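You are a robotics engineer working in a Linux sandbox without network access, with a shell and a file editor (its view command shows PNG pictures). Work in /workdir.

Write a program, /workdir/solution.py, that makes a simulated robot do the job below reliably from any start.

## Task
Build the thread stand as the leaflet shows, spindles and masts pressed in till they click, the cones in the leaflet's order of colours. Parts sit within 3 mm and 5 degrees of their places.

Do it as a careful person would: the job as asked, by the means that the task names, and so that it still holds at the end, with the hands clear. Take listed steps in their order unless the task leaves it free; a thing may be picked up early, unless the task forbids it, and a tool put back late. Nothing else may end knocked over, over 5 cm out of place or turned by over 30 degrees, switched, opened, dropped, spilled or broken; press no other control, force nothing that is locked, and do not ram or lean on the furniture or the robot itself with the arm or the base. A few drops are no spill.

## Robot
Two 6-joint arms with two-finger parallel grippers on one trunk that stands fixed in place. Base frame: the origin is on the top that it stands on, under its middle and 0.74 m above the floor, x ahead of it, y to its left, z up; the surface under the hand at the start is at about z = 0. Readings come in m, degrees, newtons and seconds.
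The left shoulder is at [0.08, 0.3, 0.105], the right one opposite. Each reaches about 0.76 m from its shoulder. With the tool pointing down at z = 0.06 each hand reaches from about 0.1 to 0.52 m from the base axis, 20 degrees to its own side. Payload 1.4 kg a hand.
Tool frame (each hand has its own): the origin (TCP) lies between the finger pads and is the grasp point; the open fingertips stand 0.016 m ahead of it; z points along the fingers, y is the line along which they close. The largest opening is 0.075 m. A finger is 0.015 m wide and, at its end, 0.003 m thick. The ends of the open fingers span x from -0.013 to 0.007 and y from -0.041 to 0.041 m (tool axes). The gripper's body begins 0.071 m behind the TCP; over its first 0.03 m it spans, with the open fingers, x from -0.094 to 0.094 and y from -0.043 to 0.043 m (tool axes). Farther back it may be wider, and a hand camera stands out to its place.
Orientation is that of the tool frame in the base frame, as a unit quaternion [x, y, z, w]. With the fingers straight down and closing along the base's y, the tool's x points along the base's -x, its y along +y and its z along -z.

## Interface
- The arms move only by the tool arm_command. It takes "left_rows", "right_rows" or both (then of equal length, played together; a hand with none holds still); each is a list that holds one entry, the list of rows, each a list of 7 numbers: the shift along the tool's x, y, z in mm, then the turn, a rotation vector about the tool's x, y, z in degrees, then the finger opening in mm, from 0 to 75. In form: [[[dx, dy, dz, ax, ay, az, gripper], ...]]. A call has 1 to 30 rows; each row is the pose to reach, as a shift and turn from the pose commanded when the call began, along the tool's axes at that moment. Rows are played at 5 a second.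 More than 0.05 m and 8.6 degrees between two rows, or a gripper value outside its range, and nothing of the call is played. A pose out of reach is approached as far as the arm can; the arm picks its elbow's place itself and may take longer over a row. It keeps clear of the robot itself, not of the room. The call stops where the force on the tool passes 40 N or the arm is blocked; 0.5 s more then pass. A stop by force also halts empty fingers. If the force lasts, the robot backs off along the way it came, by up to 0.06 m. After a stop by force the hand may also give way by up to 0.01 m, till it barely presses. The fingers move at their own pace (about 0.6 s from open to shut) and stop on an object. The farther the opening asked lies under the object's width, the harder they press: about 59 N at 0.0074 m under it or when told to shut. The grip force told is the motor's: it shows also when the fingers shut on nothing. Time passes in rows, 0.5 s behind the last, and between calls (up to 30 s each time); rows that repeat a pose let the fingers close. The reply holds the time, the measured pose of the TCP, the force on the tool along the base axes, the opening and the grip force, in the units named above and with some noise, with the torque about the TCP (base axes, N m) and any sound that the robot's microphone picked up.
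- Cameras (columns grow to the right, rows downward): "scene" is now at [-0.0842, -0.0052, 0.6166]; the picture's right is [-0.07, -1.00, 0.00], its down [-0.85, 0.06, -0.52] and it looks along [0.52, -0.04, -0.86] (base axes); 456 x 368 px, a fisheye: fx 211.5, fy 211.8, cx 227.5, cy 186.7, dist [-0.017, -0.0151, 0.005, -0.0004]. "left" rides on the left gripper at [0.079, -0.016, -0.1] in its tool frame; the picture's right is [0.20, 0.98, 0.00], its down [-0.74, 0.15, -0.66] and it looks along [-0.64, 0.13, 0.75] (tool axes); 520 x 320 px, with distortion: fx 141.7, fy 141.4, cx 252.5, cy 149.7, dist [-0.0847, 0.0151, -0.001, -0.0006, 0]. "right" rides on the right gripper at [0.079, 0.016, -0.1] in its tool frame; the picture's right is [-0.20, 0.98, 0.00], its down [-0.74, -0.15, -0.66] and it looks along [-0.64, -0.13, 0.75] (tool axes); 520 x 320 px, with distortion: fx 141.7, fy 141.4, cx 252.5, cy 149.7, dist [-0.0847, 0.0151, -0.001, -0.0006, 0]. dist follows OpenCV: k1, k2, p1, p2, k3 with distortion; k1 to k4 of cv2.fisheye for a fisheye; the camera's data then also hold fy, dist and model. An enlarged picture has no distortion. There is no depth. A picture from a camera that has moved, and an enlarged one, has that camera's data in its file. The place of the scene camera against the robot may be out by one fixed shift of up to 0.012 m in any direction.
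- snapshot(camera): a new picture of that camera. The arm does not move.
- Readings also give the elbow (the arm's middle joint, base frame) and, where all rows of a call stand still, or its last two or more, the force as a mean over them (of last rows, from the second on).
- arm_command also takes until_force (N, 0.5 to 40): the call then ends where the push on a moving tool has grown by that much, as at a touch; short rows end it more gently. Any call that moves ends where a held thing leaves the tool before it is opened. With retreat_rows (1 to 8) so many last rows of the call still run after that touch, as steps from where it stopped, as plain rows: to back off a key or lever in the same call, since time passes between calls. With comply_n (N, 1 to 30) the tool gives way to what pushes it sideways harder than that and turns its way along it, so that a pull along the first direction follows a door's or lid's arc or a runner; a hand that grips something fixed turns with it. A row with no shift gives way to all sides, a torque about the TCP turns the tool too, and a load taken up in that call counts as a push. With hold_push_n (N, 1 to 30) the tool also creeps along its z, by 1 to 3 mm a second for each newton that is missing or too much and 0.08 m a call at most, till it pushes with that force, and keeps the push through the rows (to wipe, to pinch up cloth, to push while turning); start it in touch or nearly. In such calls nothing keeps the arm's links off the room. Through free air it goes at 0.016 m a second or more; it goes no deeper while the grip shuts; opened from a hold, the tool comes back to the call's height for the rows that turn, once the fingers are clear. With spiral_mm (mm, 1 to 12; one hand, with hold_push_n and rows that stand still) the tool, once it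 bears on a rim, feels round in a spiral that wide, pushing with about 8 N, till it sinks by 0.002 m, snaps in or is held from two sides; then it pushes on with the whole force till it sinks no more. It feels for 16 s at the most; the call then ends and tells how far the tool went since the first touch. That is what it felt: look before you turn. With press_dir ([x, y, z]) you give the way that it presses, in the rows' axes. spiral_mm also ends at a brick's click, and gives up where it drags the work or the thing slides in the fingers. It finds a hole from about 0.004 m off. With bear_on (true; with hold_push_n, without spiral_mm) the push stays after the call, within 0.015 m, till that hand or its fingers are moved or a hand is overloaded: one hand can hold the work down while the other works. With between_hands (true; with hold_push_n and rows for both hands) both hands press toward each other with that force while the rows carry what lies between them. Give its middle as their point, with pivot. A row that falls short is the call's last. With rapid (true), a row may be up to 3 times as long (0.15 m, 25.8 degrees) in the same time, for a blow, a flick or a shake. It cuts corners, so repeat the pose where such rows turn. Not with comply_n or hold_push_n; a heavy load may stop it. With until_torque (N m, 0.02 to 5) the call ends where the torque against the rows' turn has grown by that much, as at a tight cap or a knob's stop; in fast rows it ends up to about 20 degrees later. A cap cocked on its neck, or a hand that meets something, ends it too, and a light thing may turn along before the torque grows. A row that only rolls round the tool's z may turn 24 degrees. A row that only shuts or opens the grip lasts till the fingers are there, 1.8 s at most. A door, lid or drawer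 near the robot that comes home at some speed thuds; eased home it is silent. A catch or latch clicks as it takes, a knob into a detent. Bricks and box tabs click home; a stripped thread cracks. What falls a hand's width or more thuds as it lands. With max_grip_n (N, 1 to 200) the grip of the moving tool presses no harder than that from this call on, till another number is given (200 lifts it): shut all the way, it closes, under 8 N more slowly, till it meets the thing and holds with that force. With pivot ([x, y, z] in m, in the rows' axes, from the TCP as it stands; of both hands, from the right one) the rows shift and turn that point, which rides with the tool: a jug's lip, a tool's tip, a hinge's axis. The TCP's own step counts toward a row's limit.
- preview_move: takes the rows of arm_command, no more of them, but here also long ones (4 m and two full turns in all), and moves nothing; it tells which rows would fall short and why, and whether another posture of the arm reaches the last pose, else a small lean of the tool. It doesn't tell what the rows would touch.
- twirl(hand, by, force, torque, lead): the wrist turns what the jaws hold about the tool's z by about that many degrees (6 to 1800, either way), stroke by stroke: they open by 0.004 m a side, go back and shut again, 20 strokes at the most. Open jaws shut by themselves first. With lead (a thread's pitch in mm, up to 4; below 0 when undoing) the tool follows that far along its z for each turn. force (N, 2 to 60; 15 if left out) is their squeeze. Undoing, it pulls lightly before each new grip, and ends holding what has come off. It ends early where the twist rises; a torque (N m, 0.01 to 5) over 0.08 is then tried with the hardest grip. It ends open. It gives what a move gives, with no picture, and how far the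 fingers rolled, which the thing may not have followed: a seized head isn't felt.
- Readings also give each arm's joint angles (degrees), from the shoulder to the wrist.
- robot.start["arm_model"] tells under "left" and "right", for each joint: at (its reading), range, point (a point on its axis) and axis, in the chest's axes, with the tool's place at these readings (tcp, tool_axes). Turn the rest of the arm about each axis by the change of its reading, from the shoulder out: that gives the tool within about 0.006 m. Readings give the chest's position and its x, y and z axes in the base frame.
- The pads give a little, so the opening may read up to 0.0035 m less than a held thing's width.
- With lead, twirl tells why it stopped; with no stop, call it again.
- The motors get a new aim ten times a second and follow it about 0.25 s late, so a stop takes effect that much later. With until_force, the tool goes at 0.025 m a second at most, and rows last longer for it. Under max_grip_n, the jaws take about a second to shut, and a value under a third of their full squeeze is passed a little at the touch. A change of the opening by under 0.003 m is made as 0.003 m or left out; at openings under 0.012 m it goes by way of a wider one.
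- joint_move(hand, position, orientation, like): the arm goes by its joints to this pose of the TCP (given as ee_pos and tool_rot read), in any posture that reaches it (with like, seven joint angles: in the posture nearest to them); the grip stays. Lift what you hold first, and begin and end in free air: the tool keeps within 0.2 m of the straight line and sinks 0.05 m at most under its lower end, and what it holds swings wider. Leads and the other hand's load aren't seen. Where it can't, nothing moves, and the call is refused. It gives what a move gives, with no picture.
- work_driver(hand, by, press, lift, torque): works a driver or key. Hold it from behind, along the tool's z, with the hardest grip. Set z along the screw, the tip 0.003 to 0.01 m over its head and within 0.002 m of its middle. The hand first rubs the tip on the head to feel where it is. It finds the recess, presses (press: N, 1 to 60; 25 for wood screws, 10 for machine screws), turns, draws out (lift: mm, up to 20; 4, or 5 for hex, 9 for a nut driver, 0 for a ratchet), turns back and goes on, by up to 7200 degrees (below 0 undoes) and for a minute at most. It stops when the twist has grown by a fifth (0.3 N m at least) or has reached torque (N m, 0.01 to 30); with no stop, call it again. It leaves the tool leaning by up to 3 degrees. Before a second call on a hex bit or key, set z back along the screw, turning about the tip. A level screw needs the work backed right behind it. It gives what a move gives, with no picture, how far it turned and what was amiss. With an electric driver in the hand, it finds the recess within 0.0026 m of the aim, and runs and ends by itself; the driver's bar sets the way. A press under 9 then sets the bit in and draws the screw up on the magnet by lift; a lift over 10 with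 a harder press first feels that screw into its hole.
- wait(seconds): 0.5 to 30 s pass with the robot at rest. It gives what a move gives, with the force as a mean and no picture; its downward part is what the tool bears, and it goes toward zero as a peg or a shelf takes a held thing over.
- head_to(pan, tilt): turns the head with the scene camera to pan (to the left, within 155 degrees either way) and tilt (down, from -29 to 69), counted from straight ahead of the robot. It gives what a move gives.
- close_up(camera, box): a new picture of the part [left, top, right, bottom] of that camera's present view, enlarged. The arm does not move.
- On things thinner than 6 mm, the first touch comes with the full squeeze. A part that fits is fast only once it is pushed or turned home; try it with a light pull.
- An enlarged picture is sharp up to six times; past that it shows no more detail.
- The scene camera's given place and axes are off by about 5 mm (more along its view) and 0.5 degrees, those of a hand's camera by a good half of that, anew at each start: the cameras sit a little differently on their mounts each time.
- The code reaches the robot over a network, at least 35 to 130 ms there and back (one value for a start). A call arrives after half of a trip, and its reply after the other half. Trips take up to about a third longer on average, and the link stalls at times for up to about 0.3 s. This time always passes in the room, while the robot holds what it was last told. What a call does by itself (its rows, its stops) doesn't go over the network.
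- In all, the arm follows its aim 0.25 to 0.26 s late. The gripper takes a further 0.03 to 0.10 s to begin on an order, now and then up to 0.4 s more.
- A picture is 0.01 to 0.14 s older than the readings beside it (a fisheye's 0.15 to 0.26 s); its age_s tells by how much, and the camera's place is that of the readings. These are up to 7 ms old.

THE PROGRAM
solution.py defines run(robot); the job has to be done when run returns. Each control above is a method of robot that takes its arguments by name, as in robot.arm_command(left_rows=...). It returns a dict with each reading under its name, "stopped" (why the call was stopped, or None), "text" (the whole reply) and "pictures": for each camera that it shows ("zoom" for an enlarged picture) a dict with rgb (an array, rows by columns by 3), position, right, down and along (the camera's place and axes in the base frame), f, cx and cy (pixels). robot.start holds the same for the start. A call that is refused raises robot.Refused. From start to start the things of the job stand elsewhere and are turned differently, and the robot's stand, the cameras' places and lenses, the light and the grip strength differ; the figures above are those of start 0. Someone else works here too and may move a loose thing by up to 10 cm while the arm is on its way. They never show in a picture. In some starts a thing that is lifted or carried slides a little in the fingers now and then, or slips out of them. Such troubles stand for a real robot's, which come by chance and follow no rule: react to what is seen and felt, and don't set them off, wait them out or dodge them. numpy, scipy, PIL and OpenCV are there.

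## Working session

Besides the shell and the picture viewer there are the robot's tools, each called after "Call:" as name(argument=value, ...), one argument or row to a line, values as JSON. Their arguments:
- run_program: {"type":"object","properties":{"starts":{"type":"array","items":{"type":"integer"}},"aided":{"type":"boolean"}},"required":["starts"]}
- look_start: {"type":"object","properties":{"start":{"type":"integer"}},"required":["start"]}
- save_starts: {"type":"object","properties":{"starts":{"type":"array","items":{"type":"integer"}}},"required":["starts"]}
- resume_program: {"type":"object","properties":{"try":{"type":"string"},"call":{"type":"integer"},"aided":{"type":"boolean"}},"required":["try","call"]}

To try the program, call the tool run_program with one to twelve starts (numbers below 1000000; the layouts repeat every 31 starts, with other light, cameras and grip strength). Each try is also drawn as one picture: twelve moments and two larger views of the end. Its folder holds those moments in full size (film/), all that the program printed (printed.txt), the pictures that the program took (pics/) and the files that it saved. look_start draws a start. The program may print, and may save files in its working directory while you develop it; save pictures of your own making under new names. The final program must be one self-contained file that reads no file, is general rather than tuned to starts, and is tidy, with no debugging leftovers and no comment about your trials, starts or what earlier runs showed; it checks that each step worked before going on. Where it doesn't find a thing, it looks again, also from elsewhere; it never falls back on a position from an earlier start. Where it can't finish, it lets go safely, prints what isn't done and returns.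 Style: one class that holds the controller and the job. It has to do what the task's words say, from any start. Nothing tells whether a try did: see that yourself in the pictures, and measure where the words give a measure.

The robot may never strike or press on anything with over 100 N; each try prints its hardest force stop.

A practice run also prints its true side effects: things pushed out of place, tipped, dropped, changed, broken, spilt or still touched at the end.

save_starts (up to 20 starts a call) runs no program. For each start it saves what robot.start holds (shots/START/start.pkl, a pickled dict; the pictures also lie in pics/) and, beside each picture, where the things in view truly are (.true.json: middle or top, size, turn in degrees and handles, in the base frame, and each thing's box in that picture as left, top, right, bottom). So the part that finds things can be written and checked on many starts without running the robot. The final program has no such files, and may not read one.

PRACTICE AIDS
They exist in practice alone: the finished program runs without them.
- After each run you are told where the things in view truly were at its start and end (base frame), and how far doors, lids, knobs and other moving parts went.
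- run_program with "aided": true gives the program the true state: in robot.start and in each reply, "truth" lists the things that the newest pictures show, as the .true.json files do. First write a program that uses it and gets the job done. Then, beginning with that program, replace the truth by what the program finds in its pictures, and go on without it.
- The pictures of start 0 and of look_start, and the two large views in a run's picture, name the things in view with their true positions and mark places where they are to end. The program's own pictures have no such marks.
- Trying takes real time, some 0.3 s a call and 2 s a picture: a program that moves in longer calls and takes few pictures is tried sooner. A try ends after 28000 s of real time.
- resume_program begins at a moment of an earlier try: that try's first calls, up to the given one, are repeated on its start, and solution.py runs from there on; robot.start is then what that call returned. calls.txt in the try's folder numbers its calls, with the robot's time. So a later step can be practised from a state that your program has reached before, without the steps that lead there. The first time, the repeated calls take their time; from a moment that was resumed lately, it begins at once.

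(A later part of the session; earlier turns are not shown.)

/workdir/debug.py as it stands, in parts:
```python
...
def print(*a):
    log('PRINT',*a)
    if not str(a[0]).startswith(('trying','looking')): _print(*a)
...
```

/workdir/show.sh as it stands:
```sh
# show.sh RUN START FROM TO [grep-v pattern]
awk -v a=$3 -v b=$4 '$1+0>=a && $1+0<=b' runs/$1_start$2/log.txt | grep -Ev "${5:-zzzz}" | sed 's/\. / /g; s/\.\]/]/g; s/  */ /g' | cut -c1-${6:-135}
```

View /workdir/runs/026_start217/film.png

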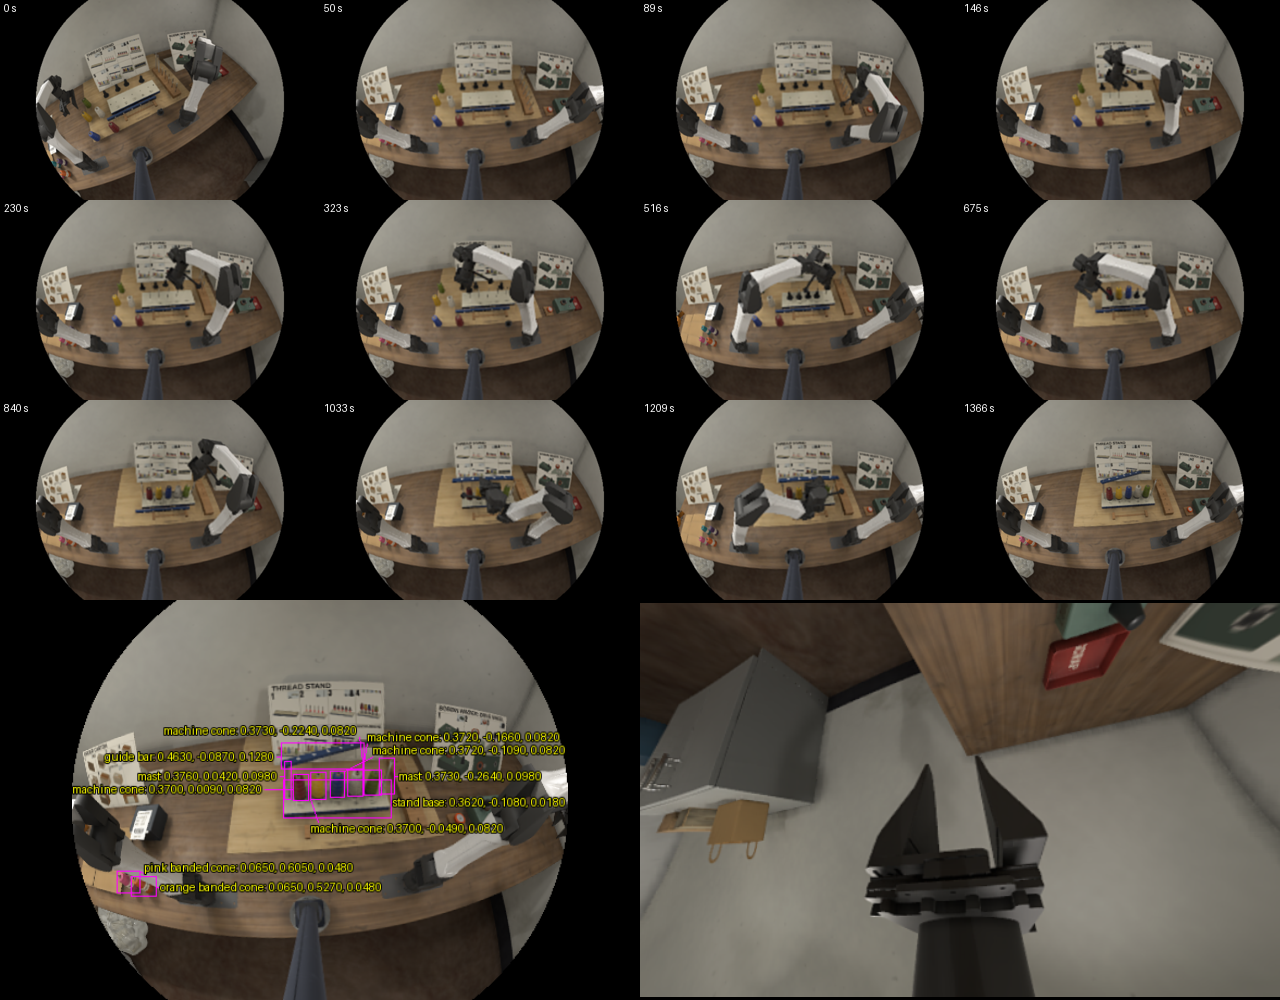

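```bash
cd /workdir && sh show.sh 026 217 756 975 "insp|fit holder|fit cone|reg |AIM|settle" 170 | head -110
```

```text
 756 press [-1.6 -0.9 -1.5] F [-0.8 0.5 0.5] w 10.0
 757 fingers 36.0
 758 glide [ 340.2 -280.9 211.8] err [-0.1 -0.6 -2.1] F [-3 1.1 -2.7] w 36.0
 759 travel right p[ 8 -667 289] hd -98 tilt 33 err [-0 -0 -1.6] 0.0s
 765 track FAILED
 767 === bar navy -> the guide bar 6s cost 13.7 right [276 -14 22] lean 93 grip 90/6 | take 4.1 p[276 -72 32] hd -1 tilt 3 open 21 | put 4.1 p[355 -43 170] hd -0 tilt 90
 769 travel right p[272 -72 107] hd -1 tilt 3 err [-1.1 -2.4 0 ] 0.1s
 772 fit bar d [ 2.8 -6 -3.9] [-0.6 -3.4 -0.3] m 0.60 s 0.91 dr [ 0.9 -0.2 0.4] nv 2 c [279.3 -20.2 17.6] lean 96.0 
 772 fit bar d [ 3 -2.8 -3.8] [-0.7 -3.9 -0.3] m 0.59 s 0.91 dr [ 0.8 -0.3 0.1] nv 2 c [279.5 -16.9 17.7] lean 96.6 
 772 fit bar d [ 0.3 -0.2 -0.9] [0.1 0.3 0 ] m 0.60 s 0.91 dr [ 0.6 -0 0 ] nv 2 c [279.8 -17.1 16.9] lean 96.2 
 772 fit bar d [-2.6 1 0.1] [ 0.2 -1 0.1] m 0.39 s 0.85 dr [-0.9 0 -0.2] nv 2 c [276.6 -19.2 17.7] lean 7.0 
 773 travel right p[271 -77 103] hd -6 tilt 6 err [-2.1 -1.7 -1.7] 0.0s
 776 fit bar d [ 0.4 0.2 -2.4] [ 0.4 -1.5 0.3] m 0.61 s 0.85 dr [-0.5 0.2 1 ] nv 2 c [280.6 -20.2 15.5] lean 97.5 
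 776 fit bar d [-0.1 -2.7 -1.6] [ 0.1 -1.8 0.1] m 0.60 s 0.87 dr [ 0.3 0.1 -0.1] nv 2 c [280.1 -23.1 16.3] lean 97.9 
 776 fit bar d [ 0.5 -0.1 -0.8] [-0.2 0 -0.1] m 0.59 s 0.87 dr [ 0.3 -0 -0.1] nv 2 c [280.6 -23.2 15.5] lean 97.9 
 776 fit bar d [-3.4 -3.8 1.1] [ 0.2 -1.3 0.1] m 0.40 s 0.79 dr [-1.3 -0 -0.4] nv 2 c [277.1 -24 16.6] lean 8.8 
 777 glide [272.6 -77.3 82.4] err [-0.7 -1.2 0.9] F [0.9 1.4 0.5] w 21.0
 778 glide [277.3 -77.8 37.7] err [-1.5 0.4 -0.7] F [ 0.1 -0.5 2.1] w 21.0
 779 glide [278.5 -78 26.5] err [-1.5 -1.9 -0.9] F [-0.1 0.4 0.6] w 21.0
 781 fingers 11.6
 782 glide [278.8 -77.5 65.3] err [-0.1 0.3 -2.4 -0.3 0.3 -2.8] F [ 0 0.3 -1.4] w 11.6
 784 travel right p[356 -43 206] hd -1 tilt 90 err [ 0.3 -2.5 -0.5] 0.3s
 787 fit bar d [ 0 0.5 -0.2] [-0.1 0.5 -0.5] m 0.60 s 0.56 dr [-0.1 0 -0 ] nv 2 c [ 364.7 -101.9 206.8] lean 0.7 
 788 track FAILED
 789 fit mast d [-0 -0 0] [-0.1 0.1 0 ] m 0.59 s 0.40 dr [0 0 0] nv 1 c [365.4 54.6 98 ] lean 0.2 
 790 fit mast d [0 0.1 0 ] [ 0.4 -0.1 0 ] m 0.58 s 0.77 dr [0 0 0] nv 1 c [ 364 -256 98] lean 0.4 
 790 pins [ 0.2 -0.3 -0.2 -0.3]
 793 fit bar d [ 0.1 -0.1 -0.1] [ 0 0.3 -0 ] m 0.61 s 0.57 dr [-0.1 0 -0 ] nv 2 c [ 364.7 -101.9 206.7] lean 1.0 
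 794 glide [354.7 -45 195.9] err [-2.2 -0.4 -4.1 -0 -0.4 -0.4] F [-0.4 0.5 -0.2] w 11.6
 805 fit bar d [ 0.6 -0.7 -0.1] [-0 0.2 -0.1] m 0.63 s 0.58 dr [ 0 -0 -0] nv 2 c [ 364.9 -104.1 194.6] lean 1.3 
 814 fit bar d [-0 0.4 -0.2] [0.1 0.2 0.3] m 0.60 s 0.58 dr [-0.1 0 -0 ] nv 2 c [ 364 -101 193.6] lean 1.1 
 818 fit bar d [-0.1 0.3 -0.2] [ 0.1 0.2 -0 ] m 0.61 s 0.57 dr [-0 0 0] nv 2 c [ 364 -101.7 193.4] lean 1.1 
 819 dip [-0.6 -1 7.3 -0.8 -1 3.4] -> [ 0.9 0.7 -4.2 0.4 0.7 -2.3]
 820 glide [355.2 -43.7 178.4] err [-0.7 0.2 6 -0.2 0.2 0.9] F [-0.2 -0.7 2.8] w 11.6
 821 glide [355.2 -43.7 196.4] err [-0.7 -1.2 -0.7 -0.5 -1.2 -0.6] F [ 0.2 -0.7 -2.5] w 11.6
 822 track FAILED
 823 fit mast d [0 0.2 0 ] [ 0.7 -0.1 0 ] m 0.45 s 0.46 dr [0 0 0] nv 1 c [365.2 53.6 98 ] lean 0.7 
 824 fit mast d [0 0.1 0 ] [ 0.3 -0.2 0 ] m 0.59 s 0.78 dr [0 0 0] nv 1 c [ 363.9 -255.9 98 ] lean 0.3 
 824 pins [-0 -0.4 -0.5 -0.4]
 827 fit bar d [0.2 0 0.1] [-0 0 0.1] m 0.62 s 0.57 dr [-0 0 -0] nv 2 c [ 364 -101.9 195.3] lean 0.1 
 831 fit bar d [0.6 0 0.1] [-0.2 0 -0.6] m 0.64 s 0.57 dr [0.1 0 0 ] nv 2 c [ 364.2 -102.3 194.8] lean 0.3 
 835 fit bar d [-0.5 -0.3 0 ] [ 0.1 -0 0.3] m 0.64 s 0.57 dr [ 0 -0 -0] nv 2 c [ 363.6 -102.5 196.6] lean 1.1 
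 836 dip [-1.4 -1.9 11.4 -0.9 -1.8 5.8] -> [ 0 1.5 -1.8 2.1 1.5 -3.4]
 837 glide [354.4 -43.7 178.3] err [-0.2 -0 5.2 0.9 0 -1.1] F [ 0.1 -0.4 0.9] w 11.6
 838 glide [354.4 -43.7 196.3] err [ 0.2 -1.5 -1.5 -0.3 -1.5 -0 ] F [ 0 0.2 -3.1] w 11.6
 839 track FAILED
 840 fit mast d [0.1 0.1 0 ] [ 0.5 -0.3 0 ] m 0.46 s 0.46 dr [0 0 0] nv 1 c [365 53.8 98 ] lean 0.6 
 841 fit mast d [0 0.1 0 ] [ 0.3 -0.2 0 ] m 0.59 s 0.78 dr [0 0 0] nv 1 c [ 363.9 -255.9 98 ] lean 0.3 
 841 pins [-0 -0.4 -0.5 -0.4]
 844 fit bar d [ 0.1 0.4 -0.1] [ 0.1 -0 0.1] m 0.61 s 0.57 dr [0 0 0] nv 2 c [ 364.4 -102.4 195.3] lean 0.2 
 855 fit bar d [ 0.5 0.4 -0.1] [0 0.1 0.3] m 0.63 s 0.57 dr [0 0 0] nv 2 c [ 363.9 -101.9 195.8] lean 0.9 
 866 fit bar d [0.1 0.1 0.2] [-0.2 -0 -0.4] m 0.64 s 0.57 dr [ 0 0 -0] nv 2 c [ 362.7 -102.5 196.8] lean 1.2 
 867 dip [-1.2 -1.8 12 -3 -1.7 5.7] -> [ 1.2 0.5 -4.7 -0.7 0.6 -2.3]
 868 glide [352.8 -44.3 178.3] err [-0.5 -1.4 5.2 -0.6 -1.3 -0.1] F [ 0.4 -0.7 1.6] w 11.6
 869 glide [352.8 -44.3 196.3] err [-1.1 -1.2 -0.2 -0.3 -1.2 -0.8] F [-0.6 1.2 -3.1] w 11.6
 870 track FAILED
 871 fit mast d [0 0.3 0 ] [ 1.2 -0.1 -0 ] m 0.43 s 0.46 dr [0 0 0] nv 1 c [365.2 53 98 ] lean 1.2 
 872 fit mast d [0.1 0.1 0 ] [ 0.3 -0.2 -0 ] m 0.59 s 0.78 dr [0 0 0] nv 1 c [ 363.8 -255.9 98 ] lean 0.3 
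 872 pins [-0 -0.4 -0.6 -0.4]
 875 fit bar d [-1.2 0.3 0 ] [0.1 0.2 0 ] m 0.61 s 0.58 dr [-0 -0 -0] nv 2 c [ 361.9 -102.1 195.6] lean 0.3 
 882 fit bar d [ 0.9 -0.3 -0.3] [ 0.1 -0.1 -0 ] m 0.64 s 0.57 dr [ 0 -0 0] nv 2 c [ 364.9 -102.7 195.4] lean 1.1 
 883 dip [ 0.6 -2 10.2 0 -2 4.6] -> [ 2.4 0.6 -1.6 2 0.6 -3.1]
 884 glide [355.1 -44.7 178.4] err [-0.6 -0.6 8.2 -0.1 -0.5 0.5] F [0.3 0.4 1.7] w 11.6
 885 glide [355.1 -44.7 196.4] err [-0.7 -2.2 -1.1 -1.5 -2.2 -0.1] F [ 0.4 0.1 -1.8] w 11.6
 886 track FAILED
 887 fit mast d [-0.1 0.3 0 ] [0.9 0.3 0 ] m 0.39 s 0.46 dr [0 0 0] nv 1 c [365.7 53.3 98 ] lean 1.0 
 888 fit mast d [0.1 0.1 0 ] [ 0.3 -0.2 -0 ] m 0.58 s 0.78 dr [0 0 0] nv 1 c [ 363.8 -255.9 98 ] lean 0.3 
 888 pins [-0 -0.4 -0.6 -0.4]
 891 fit bar d [-0.6 0.4 0.1] [0 0 0.2] m 0.63 s 0.57 dr [-0 -0 0] nv 2 c [ 363.9 -103.4 195.7] lean 0.1 
 896 fit bar d [0.9 0.3 0.1] [-0.1 -0.1 -0.1] m 0.63 s 0.58 dr [-0 0 -0] nv 2 c [ 364.2 -101 194.8] lean 1.0 
 897 dip [-0.3 -0.4 9 -0.7 -0.3 4.6] -> [ 0.1 3.1 -2.2 1.3 3.1 -2.4]
 898 glide [354.2 -44.2 178.4] err [-0.6 0.5 8 -0.1 0.6 0.6] F [-0.1 0.2 2.3] w 11.6
 899 glide [354.2 -44.2 196.4] err [-1.2 -1 -0.8 -0.6 -1 -0.5] F [-0.1 0.9 -2.7] w 11.6
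 900 track FAILED
 901 fit mast d [0.2 0.3 0 ] [ 1 -0.9 -0 ] m 0.52 s 0.44 dr [0 0 0] nv 1 c [364.3 53.3 98 ] lean 1.3 
 902 fit mast d [0.1 0.1 0 ] [ 0.3 -0.2 0 ] m 0.58 s 0.78 dr [0 0 0] nv 1 c [ 363.8 -255.9 98 ] lean 0.3 
 902 pins [-2.4 -1.7 -0.6 -1.7]
 905 fit bar d [-0.9 0.5 0 ] [0 0.1 0 ] m 0.62 s 0.57 dr [0 0 0] nv 2 c [ 363.2 -100.4 195.4] lean 0.0 
 913 fit bar d [ 0.5 -0.3 -0 ] [-0 -0 0] m 0.61 s 0.57 dr [0 0 0] nv 2 c [ 362.3 -104.9 195.2] lean 1.3 
 914 dip [-3 -4.3 8.8 -1.6 -4.2 5.6] -> [-2.1 -1.1 -2.2 1.7 -1.1 -1.9]
 915 glide [352.6 -47.7 178.3] err [-0.3 0.2 7.9 0.8 0.3 0.4] F [-0.6 -0.4 1.2] w 11.6
 916 glide [352.6 -47.7 196.3] err [-0.3 -1.2 -0.5 -0.4 -1.2 -2.3] F [-0.4 0.2 -3.2] w 11.6
 917 track FAILED
 918 fit mast d [0.2 0.2 0 ] [ 0.7 -0.8 0 ] m 0.51 s 0.45 dr [0 0 0] nv 1 c [364.4 53.6 98 ] lean 1.0 
 919 fit mast d [0.1 0.1 0 ] [ 0.3 -0.2 0 ] m 0.59 s 0.78 dr [0 0 0] nv 1 c [ 363.9 -255.9 98 ] lean 0.4 
 919 pins [-2 -1.3 -0.5 -1.3]
 922 fit bar d [-0 0.9 0 ] [0 0 0] m 0.61 s 0.57 dr [0 0 0] nv 2 c [ 362.8 -103.5 194.4] lean 0.4 
 933 fit bar d [0 0 0] [0 0 0] m 0.61 s 0.57 dr [0 0 0] nv 2 c [ 360.8 -102.2 196.1] lean 0.9 
 939 fit bar d [ 0 -0.3 -0 ] [ 0 -0 0] m 0.61 s 0.57 dr [-0 -0 -0] nv 2 c [ 361.1 -102.8 194.9] lean 0.7 
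 940 dip [-4.9 -2.2 8.8 -2.3 -2.1 5.1] -> [-3.1 0.3 -1.9 -1.1 0.3 -3.5]
 941 glide [351.1 -46.5 178.3] err [-0.2 -0.2 7.9 0.1 -0 -0.1] F [ 0.1 -0.5 1.5] w 11.6
 942 glide [351.1 -46.5 196.3] err [-0.6 -1.5 -0.5 -0.4 -1.5 -1 ] F [-0.3 -0.2 -2.2] w 11.6
 943 track FAILED
 944 fit mast d [0.1 0.2 0 ] [ 0.7 -0.4 0 ] m 0.46 s 0.48 dr [0 0 0] nv 1 c [364.9 53.6 98 ] lean 0.8 
 945 fit mast d [0.1 0.1 0 ] [ 0.3 -0.2 0 ] m 0.59 s 0.78 dr [0 0 0] nv 1 c [ 363.8 -255.9 98 ] lean 0.3 
 945 pins [-0 -0.4 -0.6 -0.4]
 948 fit bar d [-0.4 -0.8 0.1] [-0 0 -0.2] m 0.61 s 0.58 dr [-0 -0 -0] nv 2 c [ 360.7 -104.2 195.2] lean 0.2 
 949 glide [355.7 -46.7 196 ] err [-0.5 -0.3 -4 -0.3 -0.3 -0.2] F [-0.1 -2.4 0.2] w 11.6
 954 fit bar d [ 0.2 -0.4 0 ] [-0 0.1 0.2] m 0.64 s 0.57 dr [0 0 0] nv 2 c [ 365.4 -102.8 195.2] lean 1.2 
 965 fit bar d [-0.5 0.2 0 ] [0 0 0.1] m 0.64 s 0.57 dr [-0 0 0] nv 2 c [ 365.8 -102.7 194.3] lean 0.8 
 966 dip [ 0.8 -2.1 7.5 1.4 -2.1 5.2] -> [ 1.9 0 -1.2 2.6 0 -1.2]
 967 glide [357 -45.3 178.2] err [-0.5 -0.4 8.5 -0.1 -0.3 -0.3] F [-0.9 -0.5 -0.2] w 11.6
 968 glide [357 -45.3 196.2] err [-0.3 -2 -1.2 -0.2 -2 -1 ] F [-0.6 0.6 -2.6] w 11.6
 968 PRINT trying again: the guide bar does not go in
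 970 travel right p[355 -45 206] hd -0 tilt 92 err [ 0.5 -1.4 -2.9] 0.0s
 973 fit bar d [ 0.3 -0.5 -0 ] [-0 0 -0.1] m 0.62 s 0.57 dr [ 0 0 -0] nv 2 c [ 365.6 -102.6 203.7] lean 0.7 
 974 track FAILED
 975 fit mast d [0 0.2 0 ] [ 0.7 -0 0 ] m 0.56 s 0.43 dr [0 0 0] nv 1 c [365.3 53.6 98 ] lean 0.7 
```

```bash
cd /workdir && grep -E "dip|glide.*17[0-9]\.[0-9]\]|pins" runs/026_start217/log.txt | awk '$1>970' | sed 's/\. / /g; s/\.\]/]/g; s/  */ /g' | cut -c1-130 | head -80; grep -c "track FAILED" runs/026_start*/log.txt; ls runs/026_start217/pics | sed -n '1p;$p'; ls runs/026_start217/pics | wc -l; cat debug.py | head -80
```

```text
 976 pins [-0.1 -1.3 -0.1 -1.3]
 985 dip [-1.6 -2.2 7.7 -0.8 -2.1 4.2] -> [-0.2 -0.7 -1.9 0.7 -0.7 -2.5]
 986 glide [355.4 -46.3 178.2] err [-0.4 0.2 5.6 0.8 0.2 1 ] F [-0.5 0.7 0.7] w 11.6
 990 pins [-0 -0.4 -0.4 -0.4]
1010 dip [-0.6 -1.3 6.2 -0.3 -1.3 5.5] -> [ 1.2 1.9 -0.9 1.5 1.9 -0.2]
1011 glide [354.8 -45.4 178.3] err [-0.5 0.2 5.7 0.6 0.2 1.2] F [ 0 -0.1 0.7] w 11.6
1015 pins [-0.9 -2.1 -0.5 -2.1]
1023 dip [-2.4 -3.5 9.4 -2 -3.5 6.8] -> [-0.3 -1.1 -2.2 0.1 -1.1 -0.8]
1024 glide [353.2 -47 178.2] err [-0.7 -0.8 7.9 -0.2 -0.7 1 ] F [-0.1 0.4 1.9] w 11.6
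1028 pins [-0.6 -1.5 -0.5 -1.5]
1045 dip [-0.4 -2.9 7.9 -0.5 -2.9 5.8] -> [ 0.8 0.4 -4.6 2.3 0.4 -1.3]
1046 glide [355.7 -47 178.3] err [-0.5 1.1 5.4 0.6 1.2 1.3] F [1.2 0.4 1.8] w 11.6
1050 pins [-0.7 -2.4 -0.5 -2.4]
1059 dip [-1.6 -2.7 8.8 -0.9 -2.7 5.5] -> [-0.1 -0.7 -4 0.7 -0.6 -0.8]
1060 glide [354.7 -47.5 178.3] err [-0.5 -0.5 5.5 -0.4 -0.4 0.6] F [0 0.5 1.3] w 11.6
1064 pins [-0 -0.4 -0.5 -0.4]
1074 dip [-0.8 -2.3 5 -0.4 -2.3 3.4] -> [ 0.3 -0.2 -1.3 0.8 -0.2 -1.1]
1075 glide [354.7 -47.2 178.3] err [-0.9 -0.6 5.5 0.4 -0.6 0.3] F [0.1 0.7 1.1] w 11.6
1079 pins [-1.6 -3.3 -0.5 -3.3]
1116 dip [-5.2 -4.5 10.5 -2.9 -4.5 5.4] -> [-3.4 -1.4 -1.5 -1 -1.4 -3.7]
1117 glide [352.2 -48.8 178.3] err [-1.3 0.2 8.4 -0.4 0.3 0.1] F [1.8 0 0.2] w 11.6
1121 pins [-0 -0.4 -0.5 -0.4]
1171 dip [ 0.7 -2 8.4 1.1 -1.9 4 ] -> [ 1.6 1.2 -4.5 3.5 1.2 -3.5]
1172 glide [357.1 -47.9 178.3] err [-0.8 0.6 5.2 1.3 0.6 0.7] F [0.8 0.3 2 ] w 11.6
1211 pins [-0 -0.4 -0.1 -0.4]
1261 dip [ 0.5 1.2 5.1 -0 1.2 9.9] -> [ 1.7 0.1 -1.1 1.4 0.2 -4.5]
1262 glide [ 358.8 -158.8 177.9] err [ 0.3 0.2 7.9 0.1 0.3 -0.3] F [0 0.1 1.9] w 11.8
1266 pins [-0 -0.4 -0.2 -0.4]
1322 dip [-0.7 -0.2 6.2 0.1 -0.2 10.4] -> [ 0 -1.3 -0.3 1.7 -1.2 -6.1]
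1323 glide [ 359.8 -158.7 177.9] err [-0.7 -0.9 9.3 -0.6 -0.9 5.2] F [ 1.1 -1.8 1.6] w 11.8
1327 pins [ 0.2 -2.5 -0.7 -2.5]
1384 dip [-0.8 -1.6 5.4 -1.6 -1.5 10 ] -> [ 0.1 -2.8 -2 -0.6 -2.8 -4 ]
1389 pins [-0 -1.2 -1.6 -1.2]
1430 dip [ 0.8 -0.9 3.4 -0.9 -0.9 6.2] -> [ 1.3 -2.1 -1.8 -0.4 -2.1 -2.9]
1435 pins [-0 -1.3 -1 -1.3]
1450 dip [ 0.4 -0.1 1.7 -0.7 -0.1 3.5] -> [ 1 -1.1 -3.5 -0.1 -1.1 -5.2]
1455 pins [-0 -0.3 -1.4 -0.3]
runs/026_start190/log.txt:0
runs/026_start196/log.txt:0
runs/026_start217/log.txt:24
runs/026_start218/log.txt:0
runs/026_start219/log.txt:0
runs/026_start220/log.txt:0
runs/026_start221/log.txt:0
runs/026_start228/log.txt:0
runs/026_start231/log.txt:0
runs/026_start233/log.txt:2
runs/026_start235/log.txt:0
runs/026_start236/log.txt:0
000_left.json
999_zoom.png
1332


# ======== practice only
import os,time,pickle,traceback
np.set_printoptions(precision=1,suppress=True,linewidth=220)
LOG=open('log.txt','w'); os.makedirs('dbg',exist_ok=True); NC=[0]; NP=[0]; JOB=[None]; CTX=['']; DYN=[]
def log(*a): LOG.write('%4d '%NC[0]+' '.join(' '.join(str(x).split()) if isinstance(x,np.ndarray) else str(x) for x in a)+'\n'); LOG.flush()
_print=print
def print(*a):
    log('PRINT',*a)
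    if not str(a[0]).startswith(('trying','looking')): _print(*a)
ArmState.force=np.zeros(3)
class Rob:
    def __init__(s,r): s.r=r; s.start=r.start; s.Refused=r.Refused; s.truth=None
    def __getattr__(s,n):
        f=getattr(s.r,n)
        def g(**k):
            NC[0]+=1
            if NC[0]==CAP: raise RuntimeError('call cap')
            r=f(**k)
            if 'truth' in r: s.truth=r['truth']
            if 'left_force' in r:
                for a in JOB[0].arms: a.force=np.array(r[a.hand+'_force'])
            if n not in('close_up','snapshot'):
                ex=[l for l in r['text'].split('\n') if l and not l.startswith(('left_','right_','chest','head ','clock','right joints','left joints','stops so far'))]
                if ex or r['stopped']: log('   TEXT',str(ex)[:200],'w',r['left_gripper_width'],r['right_gripper_width'])
            return r
        return g
def _draw(view,thing,im,col):
    for s in thing.solids:
        p=apply(inverse(view.T)@thing.T,s.corners)
        if p[:,2].min()<0.01: continue
        uv=view.project(apply(thing.T,s.corners))
        cv2.polylines(im,[np.round(cv2.convexHull(uv.astype(np.float32))*16).astype(np.int32)],True,col,1,cv2.LINE_AA,4)
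def pack(v): return ({k:x for k,x in v.data.items() if k!='rgb'},cv2.imencode('.jpg',v.rgb,[1,98])[1],v.T,v.white,[(c.T,[s.corners for s in c.solids]) for c in v.cover])
def packt(L): return [(o.kind,o.colour,o.T) for o in L]
_fit=fit
def fit(thing,views,spread,others=(),levels=3):
    f=_fit(thing,views,spread,others,levels)
    if CTX[0]=='inspect' and levels==2: log('   insp',thing.kind,'d',(f.centre-thing.centre)*1000,'lean %.1f match %.2f seen %.2f'%(f.lean,f.match,f.seen))
    if levels==3 and views:
        ims=[]
        for v in views:
            im=v.rgb.copy(); _draw(v,f,im,(255,0,255)); c=np.zeros((456,im.shape[1],3),np.uint8); c[:im.shape[0]]=im; ims.append(c)
        NP[0]+=1; name='dbg/%04d_%03d_%s'%(NC[0],NP[0],thing.kind)
        cv2.imwrite(name+'.jpg',np.hstack(ims)[...,::-1])
        if KEEP: pickle.dump((packt([thing,f]),spread,packt(others),[pack(v) for v in views]),open(name+'.pkl','wb'))
        d=difference(f.T,thing.T); log('   fit',thing.kind,'d',d[:3]*1000,np.degrees(d[3:]),'m %.2f s %.2f'%(f.match,f.seen),'dr',f.drift*1000,'nv',len(views),'c',f.centre*1000,'lean %.1f'%f.lean,terr(f))
    return f
KEEP=True; CAP=1500
NAMES={'spindle':'spindle','mast':'mast','holder':'cone holder','cone':'machine cone','bar':'guide bar'}
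def terr(f):
    T=JOB[0].robot.truth
    if not T or not hasattr(JOB[0],'to_true'): return ''
    c=apply(JOB[0].to_true,f.centre); L=[(np.linalg.norm(np.array(t['centre'])-c),t) for t in T if t['name']==NAMES.get(f.kind)]
    if not L: return ''
    e,t=min(L,key=lambda x:x[0]); return 'TE %s %s'%(' '.join(str((c-t['centre'])*1000).split()),t['tilt']) if e<0.04 else 'TE none'
def wrapm(name,pre=None,post=None):
    f=getattr(Job,name)
    def g(s,*a,**k):
        if pre: pre(s,*a,**k)
        t=time.process_time()
        r=f(s,*a,**k)
        if post: post(s,r,time.process_time()-t,*a,**k)
        return r
    setattr(Job,name,g)
def hd(T): return 'p%s hd %.0f tilt %.0f'%(' '.join(str((T[:3,3]*1000).round()).split()),heading(T[:3,2]),angle_between(T[:3,2],-UP))
def true_base(T):
    b=[t for t in T or [] if t['name']=='stand base']
    return pose([*b[0]['centre'][:2],0.03],turn(UP,b[0]['yaw']+90))@pose([0.0087,0,0]) if b else None
def pbase(s,r,t):
    tb=true_base(s.robot.truth or s.robot.start.get('truth'))
    if tb is not None: s.to_true=tb@inverse(s.base)
    log('base',s.base[:3,3]*1000,heading(s.base[:3,0]))
wrapm('find_base',post=pbase)
wrapm('calibrate_mount',post=lambda s,r,t,a:log('mount',a.hand,(a.mount-a.given_mount)[:3,3]*1000))
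wrapm('read_leaflet',post=lambda s,r,t:log('colours',r))
wrapm('search',post=lambda s,r,t,o,a,k,c,n:[log('found',f.kind,f.colour,f.centre*1000,'lean %.0f match %.2f seen %.2f'%(f.lean,f.match,f.seen),terr(f)) for f in r])
wrapm('search_rods',pre=lambda s,a:B0.update(l=list(s.loose)),post=lambda s,r,t,a:[log('found',f.kind,f.centre*1000,'lean %.0f'%f.lean,terr(f),'%.0fs'%t) for f in s.loose if not any(f is o for o in B0['l'])])
wrapm('glimpses',post=lambda s,r,t,a:[log('glimpse',a and a.hand,f.kind,f.centre*1000,'lean %.0f match %.2f seen %.2f'%(f.lean,f.match,f.seen),terr(f),'%.0fs'%t) for f in r[:6]])
```

```bash
cd /workdir && ls runs/026_start217/dbg | awk -F_ '$1>=786 && $1<=830' | grep jpg | tr '\n' ' '; python3 - <<'E'
import cv2,glob,numpy as np
d='runs/026_start217/dbg/'
def g(n,k): return cv2.imread(sorted(glob.glob(d+'%04d_*_%s.jpg'%(n,k)))[0])
ims=[g(789,'mast'),g(790,'mast'),g(871,'mast'),g(975,'mast')]
row=np.hstack(ims); b=g(818,'bar'); print(row.shape,b.shape)
W=max(row.shape[1],b.shape[1]); P=lambda x:np.pad(x,((0,0),(0,W-x.shape[1]),(0,0)))
cv2.imwrite('view/a.png',np.vstack([P(row),P(b)]))
E
sh show.sh 026 217 641 722 "reg |AIM|settle|fit mast" 130; grep "insp mast" runs/026_start217/log.txt | head
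```

```text
0787_101_bar.jpg 0789_102_mast.jpg 0790_103_mast.jpg 0793_104_bar.jpg 0805_105_bar.jpg 0814_106_bar.jpg 0818_107_bar.jpg 0823_108_mast.jpg 0824_109_mast.jpg 0827_110_bar.jpg (456, 1824, 3) (456, 976, 3)
 641 insp cone d [-0.2 0.8 -1.4] lean 0.2 match 0.68 seen 1.00
 641 insp cone d [-0.4 0.5 -0.8] lean 0.9 match 0.69 seen 1.00
 641 insp cone d [-0 -1 0] lean 0.3 match 0.63 seen 1.00
 641 insp cone d [-0.4 -0.6 0.9] lean 0.8 match 0.63 seen 1.00
 641 insp cone d [-0.1 0.2 0.3] lean 0.3 match 0.70 seen 1.00
 641 === mast steel -> mast 1 0s cost 3.1 right [ 454 -350 104] lean 4 grip 30/135 | take 0.1 p[ 457 -349 155] hd -2 tilt 27 open 
 642 travel right p[ 423 -348 222] hd -2 tilt 27 err [ 1 -0.2 -2.6] 0.1s
 646 glide [ 434.1 -346.4 205.3] err [-1.4 0.1 -2.4] F [-1.1 -0.2 0.5] w 36.1
 647 glide [ 454.3 -347 165.1] err [ 0.3 -0.4 0.4] F [ 0.1 -0.6 2.4] w 36.1
 648 glide [ 459.3 -347.1 155 ] err [-1 -0.7 0.1] F [-0.1 -0.6 1 ] w 36.1
 649 fingers 10.0
 650 glide [ 447.7 -351.8 155.5] err [0.7 0.5 0.1] F [2 0.2 0.5] w 10.0
 651 glide [ 447.7 -351.8 195.5] err [ 2.1 -0.6 2 ] F [-2.7 1.3 -3.4] w 10.0
 652 fit rack d [-1.3 1.7 -9 ] [-0 -0.1 -0.1] m 0.68 s 0.80 dr [0 0 0] nv 1 c [ 363.1 -349.2 24 ] lean 0.1 
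 652 hangs False
 653 travel right p[365 54 183] hd 40 tilt 30 err [ 0.9 -1.6 2.1] 0.1s
 661 glide [363.8 53.3 172.6] err [ 1.2 -1 -5.4] F [2.7 2.4 0.9] w 10.0
 711 dip [0.5 0.3 4.5] -> [-0.7 -0.5 -1.7]
 712 glide [364 53.8 155.8] err [-0.4 0.1 3.8] F [2.5 2 3.2] w 10.0
 713 press [-1.8 -0.6 5.4] F [-1.3 -2.5 1.7] w 10.0
 714 press [-2.7 -0.7 2.5] F [ 0.1 -0.4 8.3] w 10.0
 715 TEXT ['heard: snap'] w 0.0626 0.01
 715 press [-4.1 -1.7 -3.1] F [ 1.8 1.9 11.7] w 10.0
 716 press [-1.5 0 -0.7] F [1.3 0.9 2.9] w 10.0
 717 fingers 35.0
 718 glide [333.1 29.2 213.1] err [ 1 0.7 -4.5] F [ 0.2 0.3 -1.2] w 35.0
 720 travel right p[ 8 -667 289] hd -98 tilt 33 err [-0.1 -0.5 -0.1] 0.1s
 723    insp mast d [0. 0.3 0.8] lean 0.3 match 0.72 seen 0.80
 767    insp mast d [0.1 0.2 0.8] lean 0.2 match 0.70 seen 0.80
 767    insp mast d [-0.8 -0.5 -0.3] lean 0.6 match 0.69 seen 0.74
1193    insp mast d [ 0.3 -2. -0.1] lean 1.5 match 0.73 seen 0.80
1193    insp mast d [-0.2 -0.8 0.3] lean 0.4 match 0.67 seen 0.79
```

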